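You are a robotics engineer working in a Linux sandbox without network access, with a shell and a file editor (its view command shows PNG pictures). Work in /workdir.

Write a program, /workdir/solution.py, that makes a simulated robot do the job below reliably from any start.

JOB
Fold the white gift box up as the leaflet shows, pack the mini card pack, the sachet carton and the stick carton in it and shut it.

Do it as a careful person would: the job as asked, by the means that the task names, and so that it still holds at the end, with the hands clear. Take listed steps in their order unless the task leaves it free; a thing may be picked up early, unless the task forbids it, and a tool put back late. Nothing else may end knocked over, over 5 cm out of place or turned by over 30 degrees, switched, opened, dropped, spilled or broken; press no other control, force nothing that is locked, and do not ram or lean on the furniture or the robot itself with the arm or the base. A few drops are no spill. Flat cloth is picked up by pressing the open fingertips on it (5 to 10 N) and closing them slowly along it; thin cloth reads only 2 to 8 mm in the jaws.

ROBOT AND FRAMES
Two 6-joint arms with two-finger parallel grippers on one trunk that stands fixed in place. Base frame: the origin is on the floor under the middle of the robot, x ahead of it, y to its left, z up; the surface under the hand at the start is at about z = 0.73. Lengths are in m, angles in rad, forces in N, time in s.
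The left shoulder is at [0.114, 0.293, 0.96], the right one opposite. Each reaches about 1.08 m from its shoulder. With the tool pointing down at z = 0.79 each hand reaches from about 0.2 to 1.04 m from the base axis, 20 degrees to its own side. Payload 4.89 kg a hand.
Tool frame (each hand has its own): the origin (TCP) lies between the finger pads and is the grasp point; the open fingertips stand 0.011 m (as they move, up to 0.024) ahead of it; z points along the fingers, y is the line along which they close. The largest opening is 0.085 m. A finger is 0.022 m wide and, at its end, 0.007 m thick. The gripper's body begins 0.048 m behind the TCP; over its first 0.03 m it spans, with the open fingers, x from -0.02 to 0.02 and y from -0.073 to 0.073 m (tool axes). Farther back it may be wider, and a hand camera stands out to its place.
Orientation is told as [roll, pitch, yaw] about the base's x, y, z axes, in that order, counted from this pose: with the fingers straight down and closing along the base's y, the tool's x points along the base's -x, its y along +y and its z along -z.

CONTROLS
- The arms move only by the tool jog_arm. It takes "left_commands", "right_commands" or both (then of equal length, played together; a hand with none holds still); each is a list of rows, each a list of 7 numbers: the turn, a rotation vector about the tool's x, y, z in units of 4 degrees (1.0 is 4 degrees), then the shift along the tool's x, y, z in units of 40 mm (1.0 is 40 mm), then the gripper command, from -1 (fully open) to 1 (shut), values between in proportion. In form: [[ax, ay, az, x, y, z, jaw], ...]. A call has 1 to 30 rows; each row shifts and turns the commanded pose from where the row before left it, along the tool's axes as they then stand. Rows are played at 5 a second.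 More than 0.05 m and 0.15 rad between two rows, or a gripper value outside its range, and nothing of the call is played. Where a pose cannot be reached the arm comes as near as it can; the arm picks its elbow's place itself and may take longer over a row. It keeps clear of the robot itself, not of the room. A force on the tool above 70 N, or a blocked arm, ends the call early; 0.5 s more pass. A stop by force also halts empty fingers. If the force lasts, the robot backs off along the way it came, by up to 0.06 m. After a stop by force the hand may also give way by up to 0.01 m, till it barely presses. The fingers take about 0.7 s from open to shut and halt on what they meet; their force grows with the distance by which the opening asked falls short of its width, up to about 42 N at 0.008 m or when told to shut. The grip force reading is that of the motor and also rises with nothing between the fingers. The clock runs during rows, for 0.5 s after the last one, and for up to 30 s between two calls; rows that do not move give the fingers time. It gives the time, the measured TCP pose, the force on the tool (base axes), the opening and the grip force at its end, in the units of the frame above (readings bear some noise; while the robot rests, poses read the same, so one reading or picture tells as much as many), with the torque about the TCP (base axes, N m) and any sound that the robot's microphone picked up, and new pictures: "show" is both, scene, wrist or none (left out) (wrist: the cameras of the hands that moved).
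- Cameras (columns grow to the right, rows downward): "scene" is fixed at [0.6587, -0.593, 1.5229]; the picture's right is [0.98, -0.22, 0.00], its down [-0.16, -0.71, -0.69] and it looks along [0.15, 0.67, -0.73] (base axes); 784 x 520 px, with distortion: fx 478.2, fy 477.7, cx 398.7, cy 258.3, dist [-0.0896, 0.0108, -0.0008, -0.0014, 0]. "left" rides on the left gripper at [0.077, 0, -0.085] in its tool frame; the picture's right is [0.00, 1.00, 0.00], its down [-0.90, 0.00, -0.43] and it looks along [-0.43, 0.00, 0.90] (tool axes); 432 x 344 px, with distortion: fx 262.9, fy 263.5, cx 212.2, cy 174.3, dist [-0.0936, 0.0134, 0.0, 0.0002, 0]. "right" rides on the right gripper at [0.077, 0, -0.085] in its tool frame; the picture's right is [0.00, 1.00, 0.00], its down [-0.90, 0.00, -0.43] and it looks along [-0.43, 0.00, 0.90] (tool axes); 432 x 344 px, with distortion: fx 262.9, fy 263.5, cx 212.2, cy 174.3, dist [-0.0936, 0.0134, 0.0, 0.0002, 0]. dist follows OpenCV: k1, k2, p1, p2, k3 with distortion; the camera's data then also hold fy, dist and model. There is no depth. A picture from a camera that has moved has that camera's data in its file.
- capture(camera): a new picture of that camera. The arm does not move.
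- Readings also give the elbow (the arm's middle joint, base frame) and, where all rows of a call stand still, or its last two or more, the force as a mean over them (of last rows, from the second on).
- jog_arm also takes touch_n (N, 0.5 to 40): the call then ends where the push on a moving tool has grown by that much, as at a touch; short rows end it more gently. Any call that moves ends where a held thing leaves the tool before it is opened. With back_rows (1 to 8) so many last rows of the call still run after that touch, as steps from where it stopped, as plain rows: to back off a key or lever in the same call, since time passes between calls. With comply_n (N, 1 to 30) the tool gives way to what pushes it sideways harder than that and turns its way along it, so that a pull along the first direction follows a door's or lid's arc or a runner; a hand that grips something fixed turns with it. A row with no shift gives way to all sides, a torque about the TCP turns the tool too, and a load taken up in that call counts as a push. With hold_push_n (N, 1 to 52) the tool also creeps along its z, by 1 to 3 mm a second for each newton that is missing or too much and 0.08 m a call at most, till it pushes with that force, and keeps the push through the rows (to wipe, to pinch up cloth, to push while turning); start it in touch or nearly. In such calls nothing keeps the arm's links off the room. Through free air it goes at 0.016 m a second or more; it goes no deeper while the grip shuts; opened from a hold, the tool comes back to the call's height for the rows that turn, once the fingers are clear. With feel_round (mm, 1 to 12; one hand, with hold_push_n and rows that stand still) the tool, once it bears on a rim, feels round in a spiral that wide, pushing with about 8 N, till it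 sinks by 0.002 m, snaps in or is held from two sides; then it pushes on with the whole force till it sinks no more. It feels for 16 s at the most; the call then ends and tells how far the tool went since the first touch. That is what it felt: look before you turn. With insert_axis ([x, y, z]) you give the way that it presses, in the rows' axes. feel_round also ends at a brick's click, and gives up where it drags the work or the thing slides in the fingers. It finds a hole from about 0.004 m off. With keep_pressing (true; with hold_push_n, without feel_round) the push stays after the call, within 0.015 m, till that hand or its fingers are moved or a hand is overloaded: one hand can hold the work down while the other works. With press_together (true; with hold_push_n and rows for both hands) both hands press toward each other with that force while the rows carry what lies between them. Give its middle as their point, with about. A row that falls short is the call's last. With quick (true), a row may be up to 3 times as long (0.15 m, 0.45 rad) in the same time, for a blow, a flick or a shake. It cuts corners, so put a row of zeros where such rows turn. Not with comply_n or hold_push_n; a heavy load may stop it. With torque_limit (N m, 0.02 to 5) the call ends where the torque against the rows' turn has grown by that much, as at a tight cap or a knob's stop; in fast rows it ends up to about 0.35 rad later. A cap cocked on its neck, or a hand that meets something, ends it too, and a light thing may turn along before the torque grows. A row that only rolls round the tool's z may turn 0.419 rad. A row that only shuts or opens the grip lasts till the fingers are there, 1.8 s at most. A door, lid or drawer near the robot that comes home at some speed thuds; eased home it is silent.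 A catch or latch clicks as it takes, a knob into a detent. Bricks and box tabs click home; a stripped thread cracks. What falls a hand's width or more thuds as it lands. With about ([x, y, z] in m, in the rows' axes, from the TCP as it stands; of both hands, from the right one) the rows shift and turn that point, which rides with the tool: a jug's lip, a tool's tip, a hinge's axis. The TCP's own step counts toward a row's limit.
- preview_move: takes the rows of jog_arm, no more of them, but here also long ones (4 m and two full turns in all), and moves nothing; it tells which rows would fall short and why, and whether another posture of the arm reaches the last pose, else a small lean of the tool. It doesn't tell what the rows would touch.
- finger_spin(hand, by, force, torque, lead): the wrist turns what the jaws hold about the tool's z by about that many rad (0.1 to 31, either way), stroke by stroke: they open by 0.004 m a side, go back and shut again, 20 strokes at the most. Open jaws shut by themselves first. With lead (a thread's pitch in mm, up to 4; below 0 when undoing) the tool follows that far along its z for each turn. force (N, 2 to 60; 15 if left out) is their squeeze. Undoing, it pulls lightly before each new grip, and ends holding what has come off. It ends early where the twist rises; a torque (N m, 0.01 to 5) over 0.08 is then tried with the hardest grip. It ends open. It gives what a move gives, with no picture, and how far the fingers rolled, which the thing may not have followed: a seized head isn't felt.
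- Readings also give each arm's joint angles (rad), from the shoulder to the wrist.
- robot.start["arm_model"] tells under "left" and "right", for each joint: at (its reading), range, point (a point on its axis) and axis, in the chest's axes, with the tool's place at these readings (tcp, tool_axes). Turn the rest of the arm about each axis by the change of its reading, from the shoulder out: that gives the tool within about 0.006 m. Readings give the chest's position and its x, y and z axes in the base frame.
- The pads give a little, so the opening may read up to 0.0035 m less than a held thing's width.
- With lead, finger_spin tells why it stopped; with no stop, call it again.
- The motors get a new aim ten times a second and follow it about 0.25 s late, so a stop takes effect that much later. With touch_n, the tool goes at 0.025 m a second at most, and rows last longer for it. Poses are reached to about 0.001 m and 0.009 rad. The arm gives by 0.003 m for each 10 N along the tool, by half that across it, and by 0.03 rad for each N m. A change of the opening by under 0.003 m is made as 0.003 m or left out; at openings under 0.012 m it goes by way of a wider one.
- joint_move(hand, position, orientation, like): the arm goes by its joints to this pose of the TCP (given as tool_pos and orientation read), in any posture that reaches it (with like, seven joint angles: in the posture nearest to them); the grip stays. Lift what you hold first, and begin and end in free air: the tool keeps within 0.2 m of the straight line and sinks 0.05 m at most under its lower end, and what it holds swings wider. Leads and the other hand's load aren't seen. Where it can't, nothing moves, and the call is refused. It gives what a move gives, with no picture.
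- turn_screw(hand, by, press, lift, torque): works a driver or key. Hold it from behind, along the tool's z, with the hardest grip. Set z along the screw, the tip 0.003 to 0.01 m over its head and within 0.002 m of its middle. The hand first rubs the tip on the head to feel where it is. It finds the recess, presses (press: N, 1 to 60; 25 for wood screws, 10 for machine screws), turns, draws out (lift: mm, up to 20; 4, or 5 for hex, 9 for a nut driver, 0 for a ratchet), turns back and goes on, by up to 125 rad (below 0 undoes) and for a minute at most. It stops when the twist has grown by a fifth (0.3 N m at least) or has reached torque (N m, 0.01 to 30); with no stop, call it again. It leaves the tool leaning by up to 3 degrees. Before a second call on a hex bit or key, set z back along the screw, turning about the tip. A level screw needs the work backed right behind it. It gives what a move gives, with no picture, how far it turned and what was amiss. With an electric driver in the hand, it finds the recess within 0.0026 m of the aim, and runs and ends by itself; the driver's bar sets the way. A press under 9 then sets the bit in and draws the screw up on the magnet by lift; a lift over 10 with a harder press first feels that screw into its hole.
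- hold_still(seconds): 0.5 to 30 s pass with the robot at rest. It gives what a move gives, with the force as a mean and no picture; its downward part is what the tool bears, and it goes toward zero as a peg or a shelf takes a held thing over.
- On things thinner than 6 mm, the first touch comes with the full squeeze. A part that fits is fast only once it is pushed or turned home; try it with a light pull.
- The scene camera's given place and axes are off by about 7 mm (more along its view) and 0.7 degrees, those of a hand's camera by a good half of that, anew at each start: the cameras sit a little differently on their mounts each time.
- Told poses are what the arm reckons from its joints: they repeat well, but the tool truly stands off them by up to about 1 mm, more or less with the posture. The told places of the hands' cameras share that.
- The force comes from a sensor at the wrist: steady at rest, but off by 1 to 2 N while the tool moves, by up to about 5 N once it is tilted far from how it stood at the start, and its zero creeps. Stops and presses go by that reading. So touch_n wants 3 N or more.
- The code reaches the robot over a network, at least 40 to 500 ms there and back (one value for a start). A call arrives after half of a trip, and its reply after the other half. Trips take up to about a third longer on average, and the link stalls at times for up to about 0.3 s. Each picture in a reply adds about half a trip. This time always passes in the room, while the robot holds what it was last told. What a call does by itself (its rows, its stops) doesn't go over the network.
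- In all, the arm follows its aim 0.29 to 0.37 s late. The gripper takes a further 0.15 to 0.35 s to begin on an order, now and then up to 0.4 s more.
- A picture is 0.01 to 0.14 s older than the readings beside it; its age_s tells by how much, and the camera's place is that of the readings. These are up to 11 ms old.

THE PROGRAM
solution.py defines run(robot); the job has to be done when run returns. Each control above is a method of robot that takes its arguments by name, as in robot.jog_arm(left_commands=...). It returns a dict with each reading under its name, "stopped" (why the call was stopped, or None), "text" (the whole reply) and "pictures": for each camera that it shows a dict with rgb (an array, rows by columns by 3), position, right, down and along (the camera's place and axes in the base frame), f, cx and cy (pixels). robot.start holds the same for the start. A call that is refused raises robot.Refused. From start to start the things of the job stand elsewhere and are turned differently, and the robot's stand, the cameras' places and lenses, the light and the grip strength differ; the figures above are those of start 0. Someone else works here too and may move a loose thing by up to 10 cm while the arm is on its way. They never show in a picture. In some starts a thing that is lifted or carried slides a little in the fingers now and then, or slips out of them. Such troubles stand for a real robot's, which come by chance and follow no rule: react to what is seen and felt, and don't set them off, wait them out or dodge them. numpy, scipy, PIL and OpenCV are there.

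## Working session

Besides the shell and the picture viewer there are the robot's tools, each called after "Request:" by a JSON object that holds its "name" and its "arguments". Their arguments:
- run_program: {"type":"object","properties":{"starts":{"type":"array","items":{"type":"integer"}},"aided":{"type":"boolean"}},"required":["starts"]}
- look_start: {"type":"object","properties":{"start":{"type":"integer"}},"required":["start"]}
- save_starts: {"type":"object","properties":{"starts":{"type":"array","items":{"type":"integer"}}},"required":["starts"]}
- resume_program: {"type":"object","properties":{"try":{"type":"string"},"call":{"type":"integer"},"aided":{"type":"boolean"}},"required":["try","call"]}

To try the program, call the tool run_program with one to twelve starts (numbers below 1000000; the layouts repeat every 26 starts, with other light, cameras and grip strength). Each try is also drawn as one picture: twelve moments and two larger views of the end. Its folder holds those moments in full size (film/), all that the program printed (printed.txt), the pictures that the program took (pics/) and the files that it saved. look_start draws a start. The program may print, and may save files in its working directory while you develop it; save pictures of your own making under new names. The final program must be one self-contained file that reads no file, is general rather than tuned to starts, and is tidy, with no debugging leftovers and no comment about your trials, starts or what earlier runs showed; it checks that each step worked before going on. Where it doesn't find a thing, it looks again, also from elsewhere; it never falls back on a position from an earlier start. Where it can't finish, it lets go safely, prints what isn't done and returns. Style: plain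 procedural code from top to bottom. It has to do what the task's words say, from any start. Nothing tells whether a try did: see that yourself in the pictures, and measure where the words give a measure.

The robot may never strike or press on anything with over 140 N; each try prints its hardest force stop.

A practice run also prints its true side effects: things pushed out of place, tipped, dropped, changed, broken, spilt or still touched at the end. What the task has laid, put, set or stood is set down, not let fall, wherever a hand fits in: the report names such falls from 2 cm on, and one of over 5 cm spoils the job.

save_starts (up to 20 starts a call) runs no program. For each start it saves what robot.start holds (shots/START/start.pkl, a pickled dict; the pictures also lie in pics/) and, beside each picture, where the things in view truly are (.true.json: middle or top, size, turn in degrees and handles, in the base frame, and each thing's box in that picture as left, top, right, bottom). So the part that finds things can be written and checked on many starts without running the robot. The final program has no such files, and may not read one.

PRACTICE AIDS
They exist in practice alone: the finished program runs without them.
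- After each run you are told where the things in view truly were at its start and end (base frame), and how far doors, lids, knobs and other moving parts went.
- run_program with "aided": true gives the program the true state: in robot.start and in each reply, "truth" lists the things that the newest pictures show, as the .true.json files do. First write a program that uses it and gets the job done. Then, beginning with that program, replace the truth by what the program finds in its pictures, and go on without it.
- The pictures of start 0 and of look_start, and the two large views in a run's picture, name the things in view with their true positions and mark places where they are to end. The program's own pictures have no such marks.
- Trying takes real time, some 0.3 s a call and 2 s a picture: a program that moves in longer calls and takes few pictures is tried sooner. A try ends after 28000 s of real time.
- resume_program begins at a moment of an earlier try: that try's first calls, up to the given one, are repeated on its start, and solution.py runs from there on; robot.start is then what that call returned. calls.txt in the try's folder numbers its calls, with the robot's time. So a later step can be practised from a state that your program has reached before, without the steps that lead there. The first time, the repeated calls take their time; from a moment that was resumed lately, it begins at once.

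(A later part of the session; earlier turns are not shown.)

```bash
cd /workdir; cat dev/p_move.py
```

```text
import re

import cv2
import numpy as np
from scipy.optimize import least_squares
from scipy.spatial.transform import Rotation

# Box frame, in mm: origin under the middle of the base, +x toward the side
# that faces the robot, +y toward the lid, +z up from the table.
SIDE_X, EAR_Y, WALL_Y, WALL = 101.5, 78.2, 81.5, 58.2
LID_Y, FLAP_Y, WING_X = 139.7, 292.6, 97.0
WING, FLAP, STRIP, INNER = 49.4, 49.4, 6.9, 54.6
HALF = 1.5
TABLE_Z = 730.0
X, Y, Z = np.eye(3)
ARM_BASE = {"left": np.array([60.0, 420.0, 960.0]), "right": np.array([60.0, -420.0, 960.0])}

FORK = 70.0
SIDE_LIMITS, EAR_LIMITS = (82, 98), (83, 101)
EDGE_INSET = 60.0
ELBOW_ROOM = 525.0
GRASP_REACH = 922.0

# Length and width of each item, and where it goes in the box.
SIZES = {"mini card pack": (80.0, 52.0), "sachet carton": (85.0, 48.0), "stick carton": (75.0, 26.0)}
SLOTS = {"mini card pack": (-45.0, -4.0), "sachet carton": (43.0, -4.0), "stick carton": (0.0, 54.0)}
ITEM_HEIGHT, ITEM_TOP = 16.0, 19.5
# Grips to try in turn: across an item's width (1) or length (0), and how far from its middle.
GRIPS = ((1, 0.0), (1, 0.0), (0, 0.0), (1, 22.0), (1, -22.0))
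# Colours as the logarithms of red and of blue over green, counted from the white card's.
TINTS = {"mini card pack": (0.15, -1.42), "sachet carton": (0.57, -0.83), "stick carton": (-0.87, -0.44),
         "tray": (-0.54, 0.02), "robot": (-0.27, 0.27), "purple": (0.5, 0.3)}

state = {}


class Unfinished(Exception):
    """A step cannot be completed."""


# ---------------------------------------------------------------- geometry

def turn(axis, degrees):
    return cv2.Rodrigues(np.asarray(axis, float) * np.radians(degrees))[0]


def heading(vector):
    return float(np.degrees(np.arctan2(vector[1], vector[0])))


def unit(degrees):
    return np.array([np.cos(np.radians(degrees)), np.sin(np.radians(degrees)), 0.0])


def wrap(degrees, period=360.0):
    return (degrees + period / 2) % period - period / 2


def attitude(camera=0.0, toward=0.0, lean=0.0):
    """Tool axes: camera on the side `camera`, top leaning by `lean` to the side `toward`."""
    return turn(unit(toward + 90), lean) @ turn(Z, camera) @ np.diag([1.0, -1.0, -1.0])


def box_origin():
    return np.array([state["box"]["x"], state["box"]["y"], TABLE_Z])


def box_axes():
    return turn(Z, state["box"]["yaw"])


def set_box(origin, yaw):
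    state["box"].update(x=origin[0], y=origin[1], yaw=yaw)


def to_world(point):
    return box_origin() + np.asarray(point, float) @ box_axes().T


def to_box(point):
    return (np.asarray(point, float) - box_origin()) @ box_axes()


def shoulder_side(hand):
    return heading(to_box(ARM_BASE[hand]))


def stretch(hand, point):
    """Level distance of a point from a shoulder."""
    return float(np.linalg.norm((point - ARM_BASE[hand])[:2]))


def table_side():
    """Direction from the robot into the table, and the one along its edge to the right."""
    return unit(state["inward"]), unit(state["inward"] - 90)


def wall_lean(hand, point, axes):
    """Degrees that the left hand must lean to the right for its wrist to stay short of the table's left end."""
    wrist = to_world(point - 253 * axes[:, 2])
    slant = np.radians(heading(wrist - ARM_BASE[hand]) - state["inward"]) + np.arcsin(min(1.0, 134 / stretch(hand, wrist)))
    extent = 194 * np.cos(slant) - 60 * np.sin(slant) - wrist @ table_side()[1]
    return max(0.0, extent + 6 - state["left end"]) / 3.5 if hand == "left" else 0.0


def off_wall(hand, point, axes):
    """The turn, in the box frame, that gives a hand that lean."""
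    return turn(table_side()[0] @ box_axes(), wall_lean(hand, point, axes))


def tip_length(opening):
    """How far the fingertips stand ahead of the TCP."""
    return np.sqrt(57.5 ** 2 - (opening / 2 - 5.7) ** 2) - 33.0


def bulge(axes, direction):
    """How far the shut fingertips reach from their middle along a direction."""
    return 11 * abs(axes[:, 0] @ direction) + 6.5 * abs(axes[:, 1] @ direction)


# ---------------------------------------------------------------- motion

def measured(hand):
    reply = state["reply"]
    axes = Rotation.from_euler("xyz", reply[hand + "_orientation"]).as_matrix() @ np.diag([-1.0, 1.0, -1.0])
    return 1000 * np.array(reply[hand + "_tool_pos"]), axes


def opening(hand):
    return 1000 * state["reply"][hand + "_grip_width"]


def fingertips(waypoint):
    place, axes, gap = waypoint
    return to_box(place + axes[:, 2] * tip_length(gap))


def tip(hand):
    return fingertips((*measured(hand), opening(hand)))


def force(hand):
    """Force on the tool in box axes, counted from its last rest in free air."""
    return (np.array(state["reply"][hand + "_force"]) - state[hand + "_zero"]) @ box_axes()


def settle(hand):
    """Take the present pose and force of a free hand as its reference."""
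    state[hand] = measured(hand)
    state[hand + "_zero"] = np.array(state["reply"][hand + "_force"])


def at(point, axes, gap=0.0):
    """Waypoint with the middle of the fingertips at a point of the box frame."""
    axes = box_axes() @ axes
    return to_world(point) - axes[:, 2] * tip_length(gap), axes, gap


def shifted(hand, shift, gap=None):
    place, axes = state[hand]
    return place + box_axes() @ np.asarray(shift, float), axes, state[hand + "_gap"] if gap is None else gap


def lean_and_twist(hand, place, axes):
    """Split tool axes into a lean and a twist that never crosses the wrist's end stop."""
    up = -axes[:, 2]
    lean = unit(heading(up) + 90) * np.arccos(np.clip(up[2], -1, 1))
    twist = heading(Rotation.from_rotvec(-lean).apply(axes[:, 0]))
    inward = ARM_BASE[hand] - place - 242 * up
    offset = np.degrees(np.arcsin(min(1.0, 134 / np.hypot(*inward[:2]))))
    middle = heading(inward) + (offset if hand == "left" else -offset)
    return np.append(lean, middle + wrap(twist - middle)), middle


def plan(hand, waypoints, step):
    """Rows of jog_arm through the waypoints, with the pose after each row."""
    place, axes = state[hand]
    rows, poses = [], []
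    for goal, goal_axes, gap in waypoints:
        begin = place
        first, first_middle = lean_and_twist(hand, place, axes)
        last, last_middle = lean_and_twist(hand, goal, goal_axes)
        last[3] += wrap(last_middle - first_middle) - (last_middle - first_middle)
        if Rotation.from_matrix(axes.T @ goal_axes).magnitude() < 0.6:
            last[3] = first[3] + wrap(last[3] - first[3])
        swing = np.linalg.norm(last[:3] - first[:3]) ** 2 + np.radians(last[3] - first[3]) ** 2
        count = max(1, int(np.ceil(max(np.linalg.norm(goal - begin) / step, np.sqrt(swing) / 0.125) - 1e-6)))
        for share in np.arange(1, count + 1) / count:
            mix = first + share * (last - first)
            new_axes = Rotation.from_rotvec(mix[:3]).as_matrix() @ attitude(mix[3])
            new_place = begin + share * (goal - begin)
            spin = Rotation.from_matrix(axes.T @ new_axes).as_rotvec(degrees=True)
            rows.append([*(spin / 4), *(axes.T @ (new_place - place) / 40), np.clip(1 - gap / 42.5, -1, 1)])
            place, axes = new_place, new_axes
            poses.append((place, axes, gap))
    return [[float(value) for value in row] for row in rows], poses


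def take_reply(reply):
    state["reply"] = reply
    state["clicked"] |= bool(re.search(r"heard:.*click", reply["text"]))


def move(hand, waypoints, step=45.0, rest=0, carrying=False, **options):
    """Play the waypoints; tells whether the move ran to its end."""
    rows, poses = plan(hand, waypoints, step)
    rows += [[0.0] * 6 + rows[-1][6:]] * rest
    state[hand + "_gap"] = waypoints[-1][2]
    for first in range(0, len(rows), 30):
        take_reply(state["robot"].jog_arm(**{hand + "_commands": rows[first:first + 30]}, **options))
        why = state["reply"]["stopped"]
        if why:
            state[hand] = measured(hand)
            if "left the tool" not in why:
                return False
            if carrying:
                raise Unfinished("the item slipped out of the fingers")
            row = re.search(r"row (\d+)", why)
            done = first + (int(row.group(1)) - 1 if row else 0)
            return move(hand, poses[min(done, len(poses) - 1):], step * 1.01, rest, **options)
    state[hand] = measured(hand) if "hold_push_n" in options else poses[-1][:2]
    return True


def wait(seconds):
    take_reply(state["robot"].hold_still(seconds=seconds))


def push(hand, waypoints, limit, step=45.0, rest=0):
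    """Move against the card, and stop where it resists more than a crease does."""
    if not move(hand, waypoints, step, rest, touch_n=limit):
        raise Unfinished(f"the card jammed against the {hand} hand")


def travel(hand, waypoints, step=45.0):
    """Move through free air and make sure that the hand got there."""
    for allowed in (2.5, 5.0):
        done = move(hand, waypoints, step, rest=1)
        settle(hand)
        waypoints = waypoints[-1:]
        place, axes = state[hand]
        askew = np.degrees(Rotation.from_matrix(axes.T @ waypoints[0][1]).magnitude())
        if not done:
            break
        if np.linalg.norm(place - waypoints[0][0]) < allowed and askew < allowed / 1.5:
            return
    raise Unfinished(f"the {hand} hand did not reach its place")


def rise(hand, height=130.0):
    """Waypoint straight above the present one."""
    place, axes = state[hand]
    return shifted(hand, Z * max(0.0, height - to_box(place + 24 * axes[:, 2])[2]))


def go_over(hand, point, axes, gap=0.0, height=130.0):
    """Rise, cross over and come down to a point of the box frame."""
    travel(hand, [rise(hand, height), at((point[0], point[1], max(height, point[2])), axes, gap), at(point, axes, gap)])


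def unpin(hand):
    """Lift a hand off the card and draw it back along its fingers."""
    move(hand, [shifted(hand, 12 * Z), shifted(hand, 12 * Z - 25 * state[hand][1][:, 2] @ box_axes())], step=12, rest=1)
    settle(hand)


def pin(hand, x, y, axes, push=22.0, height=2 * HALF):
    """Hold the card down with shut fingertips until the hand is moved again."""
    level = height + bulge(axes, Z)
    state["pinning"] = hand
    go_over(hand, (x, y, level + 5), axes)
    move(hand, [at((x, y, level - 8 - 25 * (1 + axes[2, 2])), axes)], step=5)
    move(hand, [shifted(hand, 0 * Z)], rest=3, hold_push_n=push, keep_pressing=True)
    note("pin", hand, None)
    set_box(to_world(0.85 * (tip(hand) - (x, y, 0))), state["box"]["yaw"])
    if force(hand)[2] < 0.5 * push or tip(hand)[2] > level + 5:
        raise Unfinished("the card could not be held down")


def leaning_left(lean, toward=-45.0):
    """Axes for the left hand that lean to the near front, camera up and clear of the wrist's stop."""
    return attitude(min(toward + 180, shoulder_side("left") + 165), toward, lean)


def stow(hand):
    """Take a hand back in front of its own shoulder."""
    direction = state["inward"] - 15
    home = ARM_BASE[hand] + 380 * unit(direction)
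    if np.linalg.norm(measured(hand)[0] - home) > 10:
        travel(hand, [rise(hand), (home, attitude(direction + 180), state[hand + "_gap"])])


def clear_hands():
    """Lift both hands off the work, the holding one last, and take the left one aside."""
    for hand in sorted(ARM_BASE, key=lambda name: name == state.get("pinning")):
        if tip(hand)[2] > 140:
            continue
        unpin(hand)
        point, axes = np.array([250, -220, 150]), attitude(shoulder_side(hand))
        aside = [at(point, off_wall(hand, point, axes) @ axes)] if hand == "left" else []
        travel(hand, [rise(hand, 150), *aside])
```

```bash
cd /workdir; cat dev/p_see.py
```

```text
# ---------------------------------------------------------------- the box as a model

def blank_panels():
    """Each panel's parent and flat outline, counterclockwise; its crease joins the last corner to the first."""
    def across(*half):
        return [*half, *[(-x, y) for x, y in half[::-1]]]

    panels = {
        "base": (None, across((SIDE_X, -WALL_Y), (SIDE_X, WALL_Y))),
        "front wall": ("base", across((-102.5, -WALL_Y), (-102.5, -LID_Y))),
        "wall top": ("front wall", across((-98.5, -LID_Y), (-98.5, -LID_Y - STRIP))),
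        "inner wall": ("wall top", across((-98.5, -LID_Y - STRIP), (-95.5, -201.6))),
        "back wall": ("base", across((102.5, WALL_Y), (102.5, LID_Y))),
        "lid": ("back wall", across((WING_X, LID_Y), (WING_X, FLAP_Y))),
        "flap": ("lid", across((93.5, FLAP_Y), (80.5, FLAP_Y + FLAP)))}
    ear = [(157.5, EAR_Y), (157.5, 118), (147, 137.3), (104.5, 137.3), (104.5, EAR_Y)]
    wing = [(WING_X, 146), (104, 147), (116, 154), (130, 171), (WING_X + WING, 200), (WING_X + WING, 266), (WING_X, 285)]
    for name, sx in (("near", 1), ("far", -1)):
        side = [(SIDE_X, -EAR_Y), (SIDE_X + WALL, -EAR_Y), (SIDE_X + WALL, EAR_Y), (SIDE_X, EAR_Y)]
        panels[name + " side"] = "base", [(sx * x, y) for x, y in side[::sx]]
        panels[name + " wing"] = "lid", [(sx * x, y) for x, y in wing[::sx]]
        for end, sy in (("front", -1), ("back", 1)):
            panels[f"{name} {end} ear"] = name + " side", [(sx * x, sy * y) for x, y in ear[::sx * sy]]
    return {name: (parent, np.array([(x, y, HALF) for x, y in outline])) for name, (parent, outline) in panels.items()}


PANELS = blank_panels()
# Panels with few edges of their own are judged by those that they carry too.
WITNESSES = {"near side": ["near side", "near front ear", "near back ear"],
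             "far side": ["far side", "far front ear", "far back ear"],
             "front wall": ["front wall", "wall top", "inner wall"], "lid": ["lid", "near wing", "far wing", "flap"],
             "back wall": ["back wall", "lid", "near wing", "far wing", "flap"]}
UNMEASURED = ("wall top", "inner wall")
POSE_DOUBTS = {"x": 20.0, "y": 20.0, "yaw": 5.0}


def panel_frames(model):
    """The turn and shift that take each panel from the flat blank to its place in the base frame."""
    frames = {"base": (turn(Z, model["yaw"]), np.array([model["x"], model["y"], TABLE_Z]))}
    for name, (parent, outline) in list(PANELS.items())[1:]:
        crease = outline[0] - outline[-1]
        fold = turn(crease / np.linalg.norm(crease), model[name])
        axes, shift = frames[parent]
        frames[name] = axes @ fold, axes @ (outline[0] - fold @ outline[0]) + shift
    return frames


def first_panel(frames, eye, points):
    """Along the sight line to each point, the share of the way at which it first meets a panel."""
    first = np.full(len(points), np.inf)
    for name, (axes, shift) in frames.items():
        start, way = (eye - shift) @ axes, (points - eye) @ axes
        share = (HALF - start[2]) / np.where(np.abs(way[:, 2]) < 1e-6, 1e-6, way[:, 2])
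        outline = PANELS[name][1]
        inward = np.cross(Z, np.roll(outline, -1, 0) - outline)
        inside = ((start + share[:, None] * way) @ inward.T > np.sum(outline * inward, 1)).all(1)
        first = np.where(inside & (share > 0), np.minimum(first, share), first)
    return first


def outline_marks():
    """Points along each panel's outline: panel, flat place, way out of the panel, and whether it is on a crease."""
    marks = []
    for name, (_, outline) in PANELS.items():
        for first, second in zip(outline, np.roll(outline, -1, 0)):
            length = np.linalg.norm(second - first)
            along = (second - first) / length
            marks += [(name, first + step * along, np.cross(along, Z)) for step in np.arange(5.0, length - 3, 7.0)]
    names, spots, outward = map(np.array, zip(*marks))
    flat = dict.fromkeys(PANELS, (np.eye(3), 0 * Z))
    return names, spots, outward, first_panel(flat, 1e6 * Z, spots + 2 * outward) < 2


MARKS = outline_marks()
PANEL_OF_MARK = [list(PANELS).index(name) for name in MARKS[0]]


def place_marks(frames, names, spots):
    points = np.zeros(spots.shape)
    for name, (axes, shift) in frames.items():
        mine = names == name
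        points[..., mine, :] = spots[..., mine, :] @ axes.T + shift
    return points


def edge_marks(view, model):
    """The marks that a camera can see: on the box's silhouette, or on a brown cut edge that faces it."""
    frames, eye = panel_frames(model), camera_pose(view, model)[0]
    names, spots, outward, creased = MARKS
    sight = np.array([(eye - frames[name][1]) @ frames[name][0] for name in PANELS])[PANEL_OF_MARK] - spots
    sight /= np.linalg.norm(sight, axis=1, keepdims=True)
    cut = ~creased & (np.sum(sight * outward, 1) > 0.6)
    spots = spots + np.outer(np.sign(sight[:, 2]) * ~cut, HALF * Z)
    points = place_marks(frames, names, np.array([spots, spots + 5 * outward, spots - 4 * outward]))
    shares = first_panel(frames, eye, points.reshape(-1, 3)).reshape(3, -1)
    free = (shares.min(0) > 0.993) & (shares[1] > np.where(creased, 2, 1.04)) & (np.abs(sight[:, 2]) > 0.15)
    broadside = np.abs(np.sum(sight * np.cross(outward, Z), 1)) < 0.8
    shown = np.where(cut, shares[0] > 0.993, free) & broadside & in_sight(view, project(view, points[0], model))
    return names[shown], spots[shown], outward[shown], cut[shown]


# ---------------------------------------------------------------- seeing

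def as_view(camera, picture):
    rgb = picture["rgb"].astype(np.float32)
    shades = cv2.GaussianBlur(np.dstack([rgb[..., 2] - 0.35 * rgb[..., 0], rgb[..., 2]]), (0, 0), 0.6)
    return {"camera": camera, "rgb": rgb, "shades": shades, "white": np.percentile(shades[..., 0], 95),
            "place": 1000 * np.array(picture["position"]),
            "axes": np.array([picture["right"], picture["down"], picture["along"]]),
            "focal": np.array([picture["f"], picture["fy"]]), "centre": np.array([picture["cx"], picture["cy"]]),
            "dist": picture["dist"]}


def snap(camera):
    return as_view(camera, state["robot"].capture(camera=camera)["pictures"][camera])


def camera_pose(view, model):
    """The told place and axes of a camera, corrected by how it sits on its mount."""
    error = np.array([model.get((view["camera"], k), 0.0) for k in range(6)])
    return view["place"] + error[:3] @ view["axes"], turn(error[3:], 1) @ view["axes"]


def project(view, points, model=None):
    place, axes = camera_pose(view, model or state["box"])
    local = (points - place) @ axes.T
    depth = np.maximum(local[..., 2], 1.0)
    x, y = local[..., 0] / depth, local[..., 1] / depth
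    k1, k2, p1, p2, k3 = view["dist"]
    square = x * x + y * y
    scale = 1 + square * (k1 + square * (k2 + square * k3))
    bent = np.stack([x * scale + 2 * p1 * x * y + p2 * (square + 2 * x * x),
                     y * scale + 2 * p2 * x * y + p1 * (square + 2 * y * y)], -1)
    return np.clip(bent * view["focal"] + view["centre"], -1e4, 1e4)


def in_sight(view, pixels):
    """Inside the picture and clear of the open fingers."""
    inside = np.all((pixels > 3) & (pixels < np.array(view["rgb"].shape[1::-1]) - 4), -1)
    x, y = np.moveaxis((pixels - view["centre"]) / view["focal"], -1, 0)
    return inside & ((view["camera"] == "scene") | (y < 0.13) | (np.abs(x) < 0.28))


def sample(image, pixels):
    pixels = pixels.astype(np.float32)
    return cv2.remap(image, pixels[..., 0], pixels[..., 1], cv2.INTER_LINEAR, borderMode=cv2.BORDER_REPLICATE)


def find_edges(view, model, span):
    """Search across each visible edge of the model for the end of the white card or the dark line of a cut."""
    names, spots, outward, cut = edge_marks(view, model)
    if len(names) == 0:
        return names, spots, np.zeros((0, 2)), np.zeros((0, 2)), np.zeros(0), np.zeros(0)
    steps = np.array([0 * outward, np.cross(outward, Z), outward])
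    pixels, ahead, beyond = project(view, place_marks(panel_frames(model), names, spots + steps), model)
    along = (ahead - pixels) / (np.linalg.norm(ahead - pixels, axis=1, keepdims=True) + 1e-9)
    normal = along[:, ::-1] * (1, -1)
    normal *= np.where(np.sum((beyond - pixels) * normal, 1) < 0, -1, 1)[:, None]
    steps = np.arange(-span - 3.5, span + 3.6, 0.5)
    line = pixels[:, None] + steps[:, None] * normal[:, None]
    card, blue = np.moveaxis(sum(sample(view["shades"], line + side * along[:, None]) for side in (-2, 0, 2)) / 3, 2, 0)
    valley = np.sqrt(np.maximum(blue[:, :-12] - blue[:, 6:-6], 0) * np.maximum(blue[:, 12:] - blue[:, 6:-6], 0))
    drop, steps = np.where(cut[:, None], 0.4 * valley, card[:, 4:-8] - card[:, 8:-4]), steps[6:-6]
    best = 1 + np.argmax((drop * np.exp(-0.7 * (steps / span) ** 2))[:, 1:-1], 1)
    before, peak, after = (drop[np.arange(len(best)), best + k] for k in (-1, 0, 1))
    offset = steps[best] + 0.25 * np.clip((after - before) / np.maximum(2 * peak - before - after, 1e-6), -2, 2)
    return names, spots, pixels, normal, offset, np.clip(peak / (0.07 * view["white"]) - 0.5, 0, 1)


def agreement(view, model, panels=tuple(PANELS), slack=1.5):
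    """How many edge points of the named panels the picture bears out, and how many it should show."""
    names, _, _, _, offset, clear = find_edges(view, model, 2 * slack)
    named = np.isin(names, panels)
    return float(np.sum(named * clear * np.exp(-(offset / slack) ** 4))), int(named.sum())


def fit(views, model, doubts, spans=(12, 8, 5, 3, 2.5)):
    """Adjust the model's values named in `doubts`, each within about its doubt, to the edges seen."""
    keys, scale = list(doubts), np.array(list(doubts.values()), float)
    first = np.array([model.get(key, 0.0) for key in keys])
    change = np.zeros(len(keys))

    def changed(amounts):
        return {**model, **dict(zip(keys, first + amounts * scale))}

    for span in spans:
        slopes, misses, weights = [], [], []
        for view in views:
            names, spots, pixels, normal, offset, clear = find_edges(view, changed(change), span)
            nudged = (changed(change + 0.01 * step) for step in np.eye(len(keys)))
            shifts = [project(view, place_marks(panel_frames(other), names, spots), other) - pixels for other in nudged]
            slopes.append(100 * np.sum(shifts * normal, 2).T)
            misses.append(offset), weights.append(clear)
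        slopes, misses, weights = map(np.concatenate, (slopes, misses, weights))
        step = np.zeros(len(keys))
        for spread in np.geomspace(span, span / 5, 6):
            weighted = slopes.T * weights / (1 + ((misses - slopes @ step) / spread) ** 2) ** 2
            step = np.linalg.solve(weighted @ slopes + np.eye(len(keys)), weighted @ misses - change)
        change += step
    return changed(change)


def table_plan(view, middle, direction, half_sizes, cell, height=0.0):
    """The picture laid flat on a level plane; rows run along `direction`. Unseen cells are black."""
    rows, columns = (np.arange(-half, half + cell / 2, cell) for half in half_sizes)
    points = middle * (1, 1, 0) + rows[:, None, None] * unit(direction) + columns[:, None] * unit(direction + 90)
    points[..., 2] = TABLE_Z + height
    pixels = project(view, points)
    return sample(view["rgb"], pixels) * in_sight(view, pixels)[..., None], points


def warmth(rgb):
    """High on wood, low on card, floor and walls."""
    return (rgb[..., 0] - rgb[..., 2]) / (rgb[..., 0] + rgb[..., 2] + 10)


def search_box(view, middle, reach, yaws):
    """Where the box's outline, pale inside and wood around, matches the picture best."""
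    cell, half = 4.0, 90
    rgb, points = table_plan(view, middle, 0, (reach + 300, reach + 300), cell)
    lit = (rgb.min(2) > 0.25 * np.percentile(view["rgb"], 95)) & (np.abs(warmth(rgb)) < 0.5)
    if lit.sum() < 500:
        return state["box"]
    tone = np.clip((warmth(rgb) - np.median(warmth(rgb)[lit])) / 0.15, -1, 1) * lit
    best = -np.inf, None
    for yaw in yaws:
        shape = np.zeros((2 * half + 1, 2 * half + 1), np.uint8)
        for name, (axes, _) in (frames := panel_frames({**state["box"], "x": 0.0, "y": 0.0, "yaw": yaw})).items():
            corners = (PANELS[name][1] @ axes.T + frames[name][1])[:, 1::-1] / cell + half
            cv2.fillConvexPoly(shape, np.round(corners).astype(np.int32), 1)
        ring = cv2.dilate(shape, np.ones((9, 9), np.uint8)) - shape
        rim = shape - cv2.erode(shape, np.ones((9, 9), np.uint8))
        kernel = ring / ring.sum() - 0.7 * rim / rim.sum() - 0.3 * shape / shape.sum()
        score = cv2.filter2D(tone.astype(np.float32), -1, kernel, borderType=cv2.BORDER_CONSTANT)
        score[np.linalg.norm((points - middle)[..., :2], axis=-1) > reach] = -1
        if score.max() > best[0]:
            x, y, _ = points.reshape(-1, 3)[score.argmax()]
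            best = score.max(), {**state["box"], "x": x, "y": y, "yaw": float(yaw)}
    return best[1]


def tint_of(rgb):
    level = np.log(rgb + 6)
    return level[..., ::2] - level[..., 1:2]


def learn_white(view):
    """Take a camera's colour cast from the bare floor of the box."""
    rgb, _ = table_plan(view, box_origin(), 0, (60, 60), 4.0)
    seen = rgb[rgb.min(2) > 50]
    state["white"][view["camera"]] = np.median(tint_of(seen), 0) if len(seen) > 50 else np.zeros(2)


def coloured(view, rgb, name, palest=0.5):
    """The cells that have the hue of the named thing, with at least the share `palest` of its strength."""
    colours = np.array(list(TINTS.values()))
    along = (tint_of(rgb) - state["white"][view["camera"]]) @ colours.T / np.linalg.norm(colours, axis=1)
    mine = (along.argmax(-1) == list(TINTS).index(name)) & (along.max(-1) > palest * np.linalg.norm(TINTS[name]))
    return (mine & (rgb.max(-1) > 28)).astype(np.uint8)


def corners_of(name, yaw):
    return np.array([(sx, sy, 0) for sx in (-0.5, 0.5) for sy in (-0.5, 0.5)]) * (*SIZES[name], 0) @ turn(Z, yaw).T


def fit_item(view, name, spots):
    """Middle and heading of an item whose silhouette encloses the spots, and how badly it fits them."""
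    eye = camera_pose(view, state["box"])[0]
    ways = np.array([unit(degrees)[:2] for degrees in range(0, 360, 15)])
    extent = np.percentile(spots @ ways.T, 99.9, axis=0)
    shrink = (eye[2] - TABLE_Z - ITEM_TOP) / (eye[2] - TABLE_Z - ITEM_TOP + ITEM_HEIGHT)

    def misses(pose):
        top = corners_of(name, pose[2])[:, :2] + pose[:2]
        outline = np.vstack([top, eye[:2] + shrink * (top - eye[:2])])
        return (outline @ ways.T).max(0) - 1.5 - extent

    centre, sides, angle = cv2.minAreaRect(spots.astype(np.float32))
    result = least_squares(misses, [*centre, angle + 90 * (sides[0] < sides[1])], loss="soft_l1")
    return np.array([*result.x[:2], TABLE_Z]), result.x[2], np.abs(result.fun).mean()


def find_item(view, name, middle, reach):
    """The best fit of an item within reach of `middle`, or None. From close by it may be pale with glare."""
    cell, area = 1.0 if reach < 300 else 2.0, np.prod(SIZES[name])
    rgb, points = table_plan(view, middle, 0, (reach, reach), cell, ITEM_TOP)
    nearness = np.exp(-np.sum((points - middle)[..., :2] ** 2, -1) / (0.7 * reach) ** 2)
    fits = []
    for palest in (0.5, 0.35, 0.22) if reach < 300 else (0.5,):
        mask = coloured(view, rgb, name, palest)
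        _, labels, sizes, _ = cv2.connectedComponentsWithStats(mask)
        mask *= sizes[labels, cv2.CC_STAT_AREA] * cell ** 2 < 2.5 * area
        solid = cv2.morphologyEx(mask, cv2.MORPH_OPEN, np.ones((3, 3), np.uint8))
        _, labels = cv2.connectedComponents(cv2.dilate(solid, np.ones((int(16 / cell),) * 2, np.uint8)))
        patch = labels == np.bincount(labels[solid > 0], nearness[solid > 0], minlength=1).argmax()
        if np.sum(solid[patch]) * cell ** 2 > 0.1 * area:
            fits.append(fit_item(view, name, points[patch & (mask > 0)][:, :2]))
    found = min(fits, key=lambda one: one[2], default=None)
    note("item", None, (name, found, view))
    return found


def find_table_edge(views):
    """Heading into the table and the distance of its near edge from the robot's axis."""
    views = [view for view in views if view["camera"] != "scene"]
    middle, best = box_origin(), None
    directions = state["box"]["yaw"] + 180 + np.arange(-45.0, 45.1, 1.5)
    for cell in (4.0, 1.0):
        best = (-np.inf,)
        for direction in directions:
            drops = 0.0
            for view in views:
                rgb, points = table_plan(view, middle - 200 * unit(direction), direction, (160, 420), cell)
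                seen = rgb.min(2) > 20
                wood = np.clip(warmth(rgb) - np.percentile(warmth(view["rgb"]), 10), 0, 0.15)
                gap = max(2, int(4 / cell))
                inside = points[gap // 2:-gap // 2, 0] @ unit(direction) < view["place"] @ unit(direction)
                drops = drops + inside * np.maximum((wood[gap:] - wood[:-gap]) * seen[gap:] * seen[:-gap], 0).sum(1) * cell
            if drops.max() > best[0]:
                best = drops.max(), direction, points[drops.argmax() + gap // 2, 0] @ unit(direction)
        directions = best[1] + np.arange(-1.2, 1.3, 0.2)
    note("edge", None, best)
    if best[0] < 15:
        raise Unfinished("the table's edge was not found")
    return wrap(best[1]), best[2]


def find_table_end(views):
    """How far to the left the wood reaches; a wall may stand right behind it."""
    inward, rightward = table_side()
    middle = (state["edge"] + 250) * inward + (box_origin() @ rightward - 700) * rightward
    levels = []
    for view in views:
        rgb, points = table_plan(view, middle, state["inward"] + 90, (500, 230), 4.0)
        levels.append([np.percentile(row[seen], 75) if seen.sum() > 30 else np.nan
                       for row, seen in zip(warmth(rgb), rgb.min(2) > 20)])
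    level = np.fmax.reduce(levels)
    drops = level[:-4] - np.fmax.accumulate(level[::-1])[::-1][4:]
    return -points[np.argmax(np.nan_to_num(drops, nan=0.04)) + 2, 0] @ rightward


def find_tray(views):
    """Points of the tray, as far as the pictures show it near the box."""
    found = []
    for view in views:
        rgb, points = table_plan(view, box_origin(), 0, (520, 520), 4.0, 8.0)
        found.append(points[cv2.morphologyEx(coloured(view, rgb, "tray"), cv2.MORPH_OPEN, np.ones((3, 3), np.uint8)) > 0])
    return np.unique(np.concatenate(found), axis=0)


def look(hand, x, y, camera=0.0, height=230.0, lean=0.0):
    """Take a hand's picture from over a point of the box frame, or from as near to it as the arm reaches."""
    axes = attitude(camera, camera + 180, lean)
    wrist = to_world((x, y, 0) - 253 * axes[:, 2])
    excess = max(0.0, 1 - np.interp(height, [130, 300], [890, 825]) / stretch(hand, wrist))
    foot = (x, y, 0) + excess * (ARM_BASE[hand] - wrist) @ box_axes() * (1, 1, 0)
    aside = off_wall(hand, foot, axes)
    go_over(hand, foot + height * aside @ Z, aside @ axes, 85)
    return snap(hand)


def mount_doubts(camera):
    share = 2.0 if camera == "scene" else 1.0
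    return {(camera, k): share * (4.0 if k < 3 else 0.5) for k in range(6)}


def share_seen(view, model):
    found, expected = agreement(view, model)
    return found / max(expected, 50)


def working_yaw():
    """Square to the table's edge, or with the lid turned away where it would come too near the right shoulder."""
    room = state["edge"] - ARM_BASE["right"] @ table_side()[0]
    return state["inward"] + 180 + np.interp(room, [280, 420], [16, 0])


def near_tray(origin, yaw):
    """Whether the box, folded as far as it is, would come near the tray at this place."""
    frames = panel_frames({**state["box"], "x": origin[0], "y": origin[1], "yaw": yaw})
    corners = np.vstack([PANELS[name][1] @ axes.T + shift for name, (axes, shift) in frames.items()])
    hull = cv2.convexHull(corners[:, :2].astype(np.float32))
    return sum(cv2.pointPolygonTest(hull, (x, y), True) > -18 for x, y, _ in state["tray"]) > 3


def choose_station(inset, leftward, yaw):
    """A place `inset` from the table's edge that both arms reach well and where the box stays clear of the tray."""
    inward, rightward = table_side()
    best = max(np.interp(state["inward"], [-45, 0], [-150, 120]), ELBOW_ROOM - state["left end"]) - leftward
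    for along in best + np.arange(0, 300, 8.0):
        station = (state["edge"] + inset) * inward + along * rightward + TABLE_Z * Z
        if not near_tray(station, yaw) and not near_tray(0.7 * station + 0.3 * box_origin(), state["box"]["yaw"]):
            break
    note("station", None, [inset, along])
    return station


def survey():
    """Find the blank, the table's edge and the tray, and learn how the cameras sit on their mounts."""
    views = [as_view(camera, state["reply"]["pictures"][camera]) for camera in ("scene", "right")]
    for attempt in range(3):
        guesses = [search_box(view, 650 * X, 800, range(0, 360, 5)) for view in views]
        guesses = [fit([view], guess, {**POSE_DOUBTS, **mount_doubts(view["camera"])}) for view, guess in zip(views, guesses)]
        shares = [share_seen(view, guess) for view, guess in zip(views, guesses)]
        note("first", None, shares)
        if max(shares) > 0.55:
            break
        place = np.array([560.0, -420.0 * attempt, TABLE_Z + 380])
        travel("right", [(place, attitude(180 - 25 * attempt), 85)])
        views = [snap("scene"), snap("right")]
    else:
        raise Unfinished("the blank was not found")
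    state["box"].update({key: guesses[np.argmax(shares)][key] for key in POSE_DOUBTS})
    overview = views[0]
    for attempt in range(2):
        side = shoulder_side("right")
        views = [look("right", 40, 215, side - 100, 200), look("right", 60, 70, side - 20), look("right", 50, -110, side + 70, 200)]
        views.append(snap("scene"))
        state["box"] = search_box(views[1], box_origin(), 130, state["box"]["yaw"] + np.arange(-30, 31, 3))
        state["box"] = fit(views, state["box"], {**POSE_DOUBTS, **mount_doubts("right"), **mount_doubts("scene")}, (14, 12, 8, 5, 3, 2.5))
        note("survey", None, views)
        if min(share_seen(view, state["box"]) for view in views[:3]) > 0.6:
            break
    else:
        raise Unfinished("the blank could not be measured")
    learn_white(views[1])
    learn_white(overview)
    state["inward"], state["edge"] = find_table_edge(views)
    state["left end"] = find_table_end([overview, views[-1]])
    note("end", None, [state["left end"]])
    state["tray"] = find_tray(views)


def merit(view, model, panels=tuple(PANELS), slack=1.5):
    found, expected = agreement(view, model, panels, slack)
    return 1.5 * found - 0.5 * expected


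def fit_folds(view, model, panels):
    """Fit the box's place and its folds; the named panels may stand at any angle."""
    model = fit([view], model, POSE_DOUBTS)
    for name in (name for name in panels if name not in UNMEASURED):
        scores = {angle: merit(view, {**model, name: angle}, WITNESSES.get(name, [name]), 2.0) - 0.02 * abs(angle - model[name])
                  for angle in np.arange(-51.0 if name.endswith(" ear") else 0.0, 118.0, 3.0)}
        model = fit([view], {**model, name: max(scores, key=scores.get)}, {name: 4.0}, (3, 2.5))
    folds = {name: 4.0 for name in PANELS if abs(model[name]) > 3 and name not in UNMEASURED}
    return fit([view], model, {**POSE_DOUBTS, **folds}, (6, 4, 3, 2.5))


def best_fit(view, panels, guesses):
    """Fit the box from each guess at its folds; the first guess is the likeliest."""
    models = [fit_folds(view, {**state["box"], **guess}, panels) for guess in guesses]
    model = max(models, key=lambda one: merit(view, one) + 8 * (one is models[0]))
    if share_seen(view, model) > 0.65:
        return model
    found = search_box(view, box_origin(), 160, state["box"]["yaw"] + np.arange(-45, 46, 3))
    models = [model] + [fit_folds(view, {**found, **guess}, panels) for guess in guesses]
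    return max(models, key=lambda one: share_seen(view, one))


def locate(*panels, y=60.0, hand="right", guesses=({},)):
    """Measure where the box is and how its panels stand, from elsewhere too if need be."""
    for x, side, camera in ((-45, 0, 0), (-10, -40, 60), (-20, 30, -40)):
        view = look(hand, x, y + side, camera, 250, 15)
        model = best_fit(view, panels, guesses)
        note("fit", None, (view, panels, model))
        if share_seen(view, model) > 0.55:
            state["box"] = model
            return
    raise Unfinished("the box was not found again")
```

```bash
cd /workdir; cat dev/p_fold.py
```

```text
# ---------------------------------------------------------------- folding

def flap_path(hinge, outward, length, axes, angles, depth, squeeze=0.0):
    """Fingertip waypoints that turn a flap about a level hinge through the given angles.

    The finger's face bears on the flap's edge, `depth` from its tip, until the flap
    passes the finger's own slope; from there the fingertip bears on the flap's back.
    """
    across = np.cross(outward, Z)
    along = axes[:, 2] - across * (axes[:, 2] @ across)
    along /= np.linalg.norm(along)
    face = np.cross(across, along) * np.sign(np.cross(across, along) @ (Z - outward))
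    waypoints = []
    for angle, deep, extra in zip(*np.broadcast_arrays(angles, depth, squeeze)):
        cos, sin = np.cos(np.radians(angle)), np.sin(np.radians(angle))
        radial, ahead = cos * outward + sin * Z, cos * Z - sin * outward
        edge = hinge + length * radial - HALF * ahead
        if radial @ face < 0:
            point = edge + deep * along + face * (extra - bulge(axes, face))
        else:
            point = edge - deep * radial + ahead * (extra - bulge(axes, ahead))
        waypoints.append(at(point, axes))
    return waypoints


def prise_up(hinge, outward, length, axes):
    """Lift a flap that lies flat on the table by pressing a fingertip against its edge; gives the hinge as felt."""
    foot = hinge * (1, 1, 0) + outward * bulge(axes, outward)
    go_over("right", foot + outward * (length + 7) + 5 * Z, axes)
    move("right", [at(foot + outward * (length + 7) - 2.5 * Z, axes)], step=4, rest=1)
    radius = length - 3
    for _ in range(5):
        move("right", [at(foot + outward * radius - 2.5 * Z, axes)], step=3, rest=1)
        pressure = force("right") @ outward
        note("edge", "right", None)
        if pressure > 7:
            break
        radius -= 2.5 if pressure < 3.5 else 1.5
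    else:
        raise Unfinished("no edge was felt")
    radius += (pressure - 10) / 2.8
    arc = [radius * (np.cos(angle) * outward + np.sin(angle) * Z) - (1 + 3 * angle ** 2) * Z for angle in np.linspace(0.035, 0.87, 17)]
    move("right", [at(foot + point, axes) for point in arc])
    note("prised", "right")
    move("right", [at(foot + outward * (radius + 15) + height * Z, axes) for height in (arc[-1][2], 4)])
    return hinge + outward * (radius + 4 - length)


def fold_from_table(name, hinge, outward, length, axes, goal):
    """With the right hand, prise a panel off the table, fold it past its place and hold it till the crease has set."""
    angles = np.append(np.arange(20.0, goal, 6.0), goal)
    depth = np.interp(angles, [45, 85, 130], [0.25 * length, 0.28 * length, 0.34 * length])
    # The edge bears on the finger's shank, which is thicker than its tip.
    squeeze = np.interp(angles, [30, 60, 90, 138], [-3.0, -4.5, -4.5, 1.0])
    if state["box"][name] < 18:
        hinge = prise_up(hinge, outward, length, axes)
    else:
        go_over("right", hinge + (length + 22) * outward + 4 * Z, axes)
    push("right", flap_path(hinge, outward, length, axes, angles, depth, squeeze), 30)
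    wait(6)
    note("folded", "right")
    move("right", flap_path(hinge, outward, length, axes, np.arange(goal - 15, 0.4 * goal - 15, -15.0), 0.3 * length))


def fold_from_below(hinge, length, axes, goal):
    """With the left hand, do the same with a panel that stands out over the table's edge."""
    angles = np.append(np.arange(0.0, goal, 6.0), goal)
    path = flap_path(hinge, X, length, axes, angles, 0.3 * length, np.interp(angles, [0, 6], [-6, 1.0]))
    go_over("left", fingertips(path[0]) + 32 * X, axes)
    move("left", path)
    wait(6)
    note("folded", "left")
    move("left", flap_path(hinge, X, length, axes, np.arange(goal - 15, 0.4 * goal - 15, -15.0), 0.3 * length))


def slide_box(allowed):
    """Unless the box is within `allowed` of its station, pinch the far side and slide it there."""
    origin, yaw = state["station"]
    axes, grip = attitude(90), np.array([-SIDE_X, 20, 38])
    for allowed in (allowed, 8, 8, 12):
        if np.linalg.norm(box_origin() - origin) < allowed and abs(wrap(state["box"]["yaw"] - yaw)) < allowed / 3:
            return
        go_over("right", grip, axes, 50)
        move("right", [at(grip, axes, 25), at(grip, axes)], rest=3)
        note("pinched", "right", None)
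        begin, begin_yaw, path = box_origin(), state["box"]["yaw"], []
        for share in np.linspace(0.1, 1, 10):
            set_box(begin + share * (origin - begin), begin_yaw + share * wrap(yaw - begin_yaw))
            path.append(at(grip, axes))
        move("right", path, step=20, rest=1)
        move("right", [shifted("right", 0 * X, 50)], rest=3)
        locate(y=20)
    raise Unfinished("the box could not be slid to its place")


def place_box(inset, leftward, yaw):
    state["station"] = choose_station(inset, leftward, yaw), yaw
    slide_box(4)


def carry_out(step, limits, y=0.0):
    """Do a step, then measure the named panels' angles; do it over, a little harder, while one is out of its limits."""
    folded = {name: sum(limit) / 2 for name, limit in limits.items()}
    sprung = {name: 0.6 * angle for name, angle in folded.items()}
    for attempt in range(3):
        if state["station"]:
            slide_box(10)
        try:
            step(attempt)
        except Unfinished as trouble:
            print("Trouble:", trouble)
        clear_hands()
        locate(*limits, y=y, guesses=(folded, sprung, {}))
        amiss = [name for name, (low, high) in limits.items() if not low <= state["box"][name] <= high]
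        note("amiss", None, amiss)
        if not amiss:
            return
    raise Unfinished("not in place: " + ", ".join(amiss))


def drag_to_edge():
    """Draw the blank to the table's edge under two fingertips."""
    for _ in range(7):
        way = (choose_station(100, 0, state["box"]["yaw"]) - box_origin()) @ box_axes()
        if np.linalg.norm(way) < 18:
            return
        stroke = way * min(1.4, 240 / np.linalg.norm(way))
        start = 70 * table_side()[1] @ box_axes() - 0.15 * stroke
        while stretch("right", to_world(start)) > 895 and start[1] < 240:
            start += 5 * Y
        go_over("right", start + 9 * Z, attitude(0), 85, height=90)
        move("right", [at(start - 2 * Z, attitude(0), 85)], step=4)
        move("right", [at(start + stroke - 2 * Z, attitude(0), 85)], step=15)
        set_box(to_world(0.66 * stroke), state["box"]["yaw"])
        locate()
    raise Unfinished("the blank could not be drawn to the table's edge")


def fold_far_side(attempt):
    travel("right", [rise("right"), at((-175, 15, 130), attitude(90))])
    pin("left", 35, -45, leaning_left(33, shoulder_side("left") - 15))
    fold_from_table("far side", np.array([-SIDE_X, 15, HALF]), -X, WALL, attitude(90, 0, 2), 157 + 5 * attempt)


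def fold_near_side(attempt):
    pin("right", -35, 35, attitude(90))
    fold_from_below(np.array([SIDE_X, -35, HALF]), WALL, attitude(-52, -52, 42), 164 + 5 * attempt)


def fold_sides():
    drag_to_edge()
    carry_out(fold_far_side, {"far side": SIDE_LIMITS, "far front ear": (-60, 20), "far back ear": (-60, 20)})
    place_box(EDGE_INSET, 0, working_yaw())
    carry_out(fold_near_side, {"near side": SIDE_LIMITS, "near front ear": (-60, 20), "near back ear": (-60, 20)})


def fold_ear(hand, sx, sy, axes, goal, lean=0.0):
    """Sweep an ear in with shut fingers that at first lean back; pushed high up, it would dig into the wall below."""
    poses = []
    for angle in np.linspace(-56, goal, 17):
        cos, sin = np.cos(np.radians(angle)), np.sin(np.radians(angle))
        radial, ahead = np.array([-sx * sin, sy * cos, 0]), np.array([-sx * cos, -sy * sin, 0])
        back = lean * np.interp(angle, [-56, 10, 65, 120], [0.5, 1, 1, 0])
        leaned = turn(unit(heading((sx, sy)) + 90), back) @ axes
        overhang = max(0.0, 30 * (leaned[:, 2] @ ahead) / leaned[2, 2])
        reach = np.interp(angle, [45, 100], [49, 42]) * radial - ahead * (HALF + bulge(leaned, ahead) + overhang)
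        poses.append((reach + (sx * SIDE_X, sy * EAR_Y, 26 - 0.4 * back), leaned))
    go_over(hand, *poses[0], height=90)
    if not move(hand, [at(*pose) for pose in poses], touch_n=14):
        raise Unfinished("an ear stuck")
    wait(4)
    note("ear", hand)
    move(hand, [at(*pose) for pose in poses[:7:-2]] + [at(poses[8][0] + 60 * Z, poses[8][1])])


def straighten_side(hand, sx, axes):
    """Push a side upright again; it sags while its ears are folded."""
    hinge = np.array([sx * SIDE_X, -15, HALF])
    path = flap_path(hinge, sx * X, WALL, axes, [52.0, 66.0, 80.0, 99.0], 12.0)
    go_over(hand, fingertips(path[0]), axes, height=80)
    move(hand, path[1:], step=2.5, touch_n=5)
    note("straight", hand)
    move(hand, path[:1])


def fold_three_ears(attempt):
    travel("right", [rise("right"), at((-140, -110, 130), attitude(90))])
    pin("left", 28, -50, leaning_left(35), 26)
    for name, sx, sy in (("far front ear", -1, -1), ("far back ear", -1, 1), ("near back ear", 1, 1)):
        if state["box"][name] < EAR_LIMITS[0]:
            room = stretch("right", to_world((150 * sx, 100 * sy, 0)))
            lean = np.interp(room, [340, 490, 800, 920], [0, 28, 28, 0])
            fold_ear("right", sx, sy, attitude(90 + 45 * sx * sy), 160 + 4 * attempt, lean)
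    straighten_side("right", -1, attitude(90))


def fold_last_ear(attempt):
    pin("right", -30, 40, attitude(90, 150, 8), 26)
    if state["box"]["near side"] < 72:
        straighten_side("left", 1, attitude(-50, -50, 45))
    if state["box"]["near front ear"] < EAR_LIMITS[0]:
        fold_ear("left", 1, -1, attitude(shoulder_side("left") + 165, -70, 28), 158 + 4 * attempt)
    straighten_side("left", 1, attitude(-50, -50, 45))


def fold_ears():
    """The right hand cannot work close to its shoulder, so the box may have to go farther in for a while."""
    cramped = 305 - stretch("right", to_world((150, 100, 0)))
    if cramped > 0:
        place_box(EDGE_INSET + 10 + cramped, 0, working_yaw())
    carry_out(fold_three_ears, {"near side": (60, 100), "far side": SIDE_LIMITS, "far front ear": EAR_LIMITS,
                                "far back ear": EAR_LIMITS, "near back ear": EAR_LIMITS})
    if cramped > 0:
        place_box(EDGE_INSET, 0, working_yaw())
    carry_out(fold_last_ear, {"near side": SIDE_LIMITS, "near front ear": EAR_LIMITS})


def lift_from_below(points, axes):
    """Slip the left fingertips under a panel beside the table's edge, raise it through the points and let it back."""
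    go_over("left", points[0] + (48, 0, -8), axes, height=90)
    if not move("left", [at(points[0] - 8 * Z, axes)], step=5, touch_n=8):
        move("left", [shifted("left", 50 * X)])
        raise Unfinished("the fingers did not get under the card")
    move("left", [at(point, axes) for point in points], rest=8)
    note("lifted", "left")
    move("left", [at(point, axes) for point in points[:3:-2]] + [at(points[4] + 50 * X, axes)])


def raise_front():
    axes = attitude(-25, -25, 50)
    hinge = np.array([0, -WALL_Y, HALF])
    points = []
    for angle in np.radians(np.arange(0, 91, 7.5)):
        radial, ahead = np.cos(angle) * -Y + np.sin(angle) * Z, np.cos(angle) * Z + np.sin(angle) * Y
        under = 15 * np.cos(angle) + HALF + bulge(axes, ahead)
        points.append(hinge + 88 * X + np.interp(angle, [0, 1.57], [85, 48]) * radial - under * ahead)
    lift_from_below(points, axes)


def straddle(outer, inner, lean=21.0):
    """Tip middle, axes and opening that put the left fingertips on two (y, z) points."""
    span = np.subtract(inner, outer)
    pitch = np.degrees(np.arctan2(span[1], span[0]))
    middle = np.append(30.0, np.add(inner, outer) / 2) + turn(X, pitch) @ Z * 11 * np.sin(np.radians(lean))
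    return middle, turn(X, pitch) @ attitude(0, 0, lean), float(np.linalg.norm(span))


def roll_front():
    """One finger stands the front wall up while the other rolls the inner wall over the ears."""
    path = []
    for angle in np.arange(0.0, 166.0, 7.5):
        half, full = np.radians(angle / 2), np.radians(angle)
        radial = np.array([np.sin(full), np.cos(full)])
        reach = np.interp(angle, [90, 135, 150], [41, 52, 64])
        inner = (np.array([-WALL_Y, WALL + HALF]) + STRIP * np.array([np.sin(half), np.cos(half)])
                 + (min(reach, INNER), reach) * radial + HALF * np.array([-radial[1], radial[0]]))
        inner[1] = max(inner[1], np.interp(angle, [160, 180], [5.5, 8.5]))
        outer = np.array([min(-WALL_Y - HALF, inner[0] - np.interp(angle, [0, 45, 90], [38, 33, 0])), 0.0])
        outer[1] = inner[1] - (inner[0] - outer[0]) * np.tan(np.radians(np.interp(angle, [0, 45, 90, 130], [55, 55, 22, 0])))
        path.append(straddle(outer, inner))
    first, axes, gap = path[0]
    start = first + (0, -92, -34)
    travel("left", [at(start + (90, -10, 10), axes, gap), at(start, axes, gap)])
    move("left", [at(first + (0, -45, -8), axes, gap), at(first, axes, gap)], step=10, rest=1)
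    move("left", [at(*pose) for pose in path[1:17]], step=5, rest=1)
    move("left", [at(*pose) for pose in path[17:]], step=2.5, rest=1)


def seat_tabs():
    """Pinch the double wall at its foot, then press its top down till the tabs click into their slots."""
    foot, pinching, _ = straddle((-WALL_Y - HALF, 8.5), (-WALL_Y + STRIP + HALF, 8.5))
    pressing = attitude(0, 0, 15)
    top = np.array([25, -WALL_Y + 5, WALL + 2 * HALF + bulge(pressing, Z)])
    for attempt in range(3):
        if attempt:
            travel("left", [rise("left", 85), at(foot + 70 * Z, pinching, 60)])
            push("left", [at(foot, pinching, 60)], 15, step=5)
        move("left", [at(foot, pinching, 0)], step=2, rest=8)
        for _ in range(4):
            if opening("left") < STRIP + 2 * HALF + 0.5:
                break
            wait(1.5)
        note("pinch", "left")
        move("left", [at(foot, pinching, 40)], rest=3)
        travel("left", [rise("left", 85), at(top + 12 * Z, pressing)])
        move("left", [at(top - 7 * Z, pressing)], step=4)
        move("left", [shifted("left", 0 * Z)], rest=8, hold_push_n=26 + 4 * attempt)
        note("seat", "left")
        if state["clicked"] or abs(tip("left")[2] - top[2]) > 8:
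            return


def lock_front(attempt):
    pin("right", -30, 40, attitude(90, 150, 8), 26)
    state["clicked"] = False
    if state["box"]["front wall"] < 30:
        raise_front()
    roll_front()
    seat_tabs()


def fold_front():
    carry_out(lock_front, {"front wall": (85, 95), "wall top": (82, 90), "inner wall": (90, 98)})
    if not state["clicked"]:
        raise Unfinished("the tabs did not click into their slots")
```

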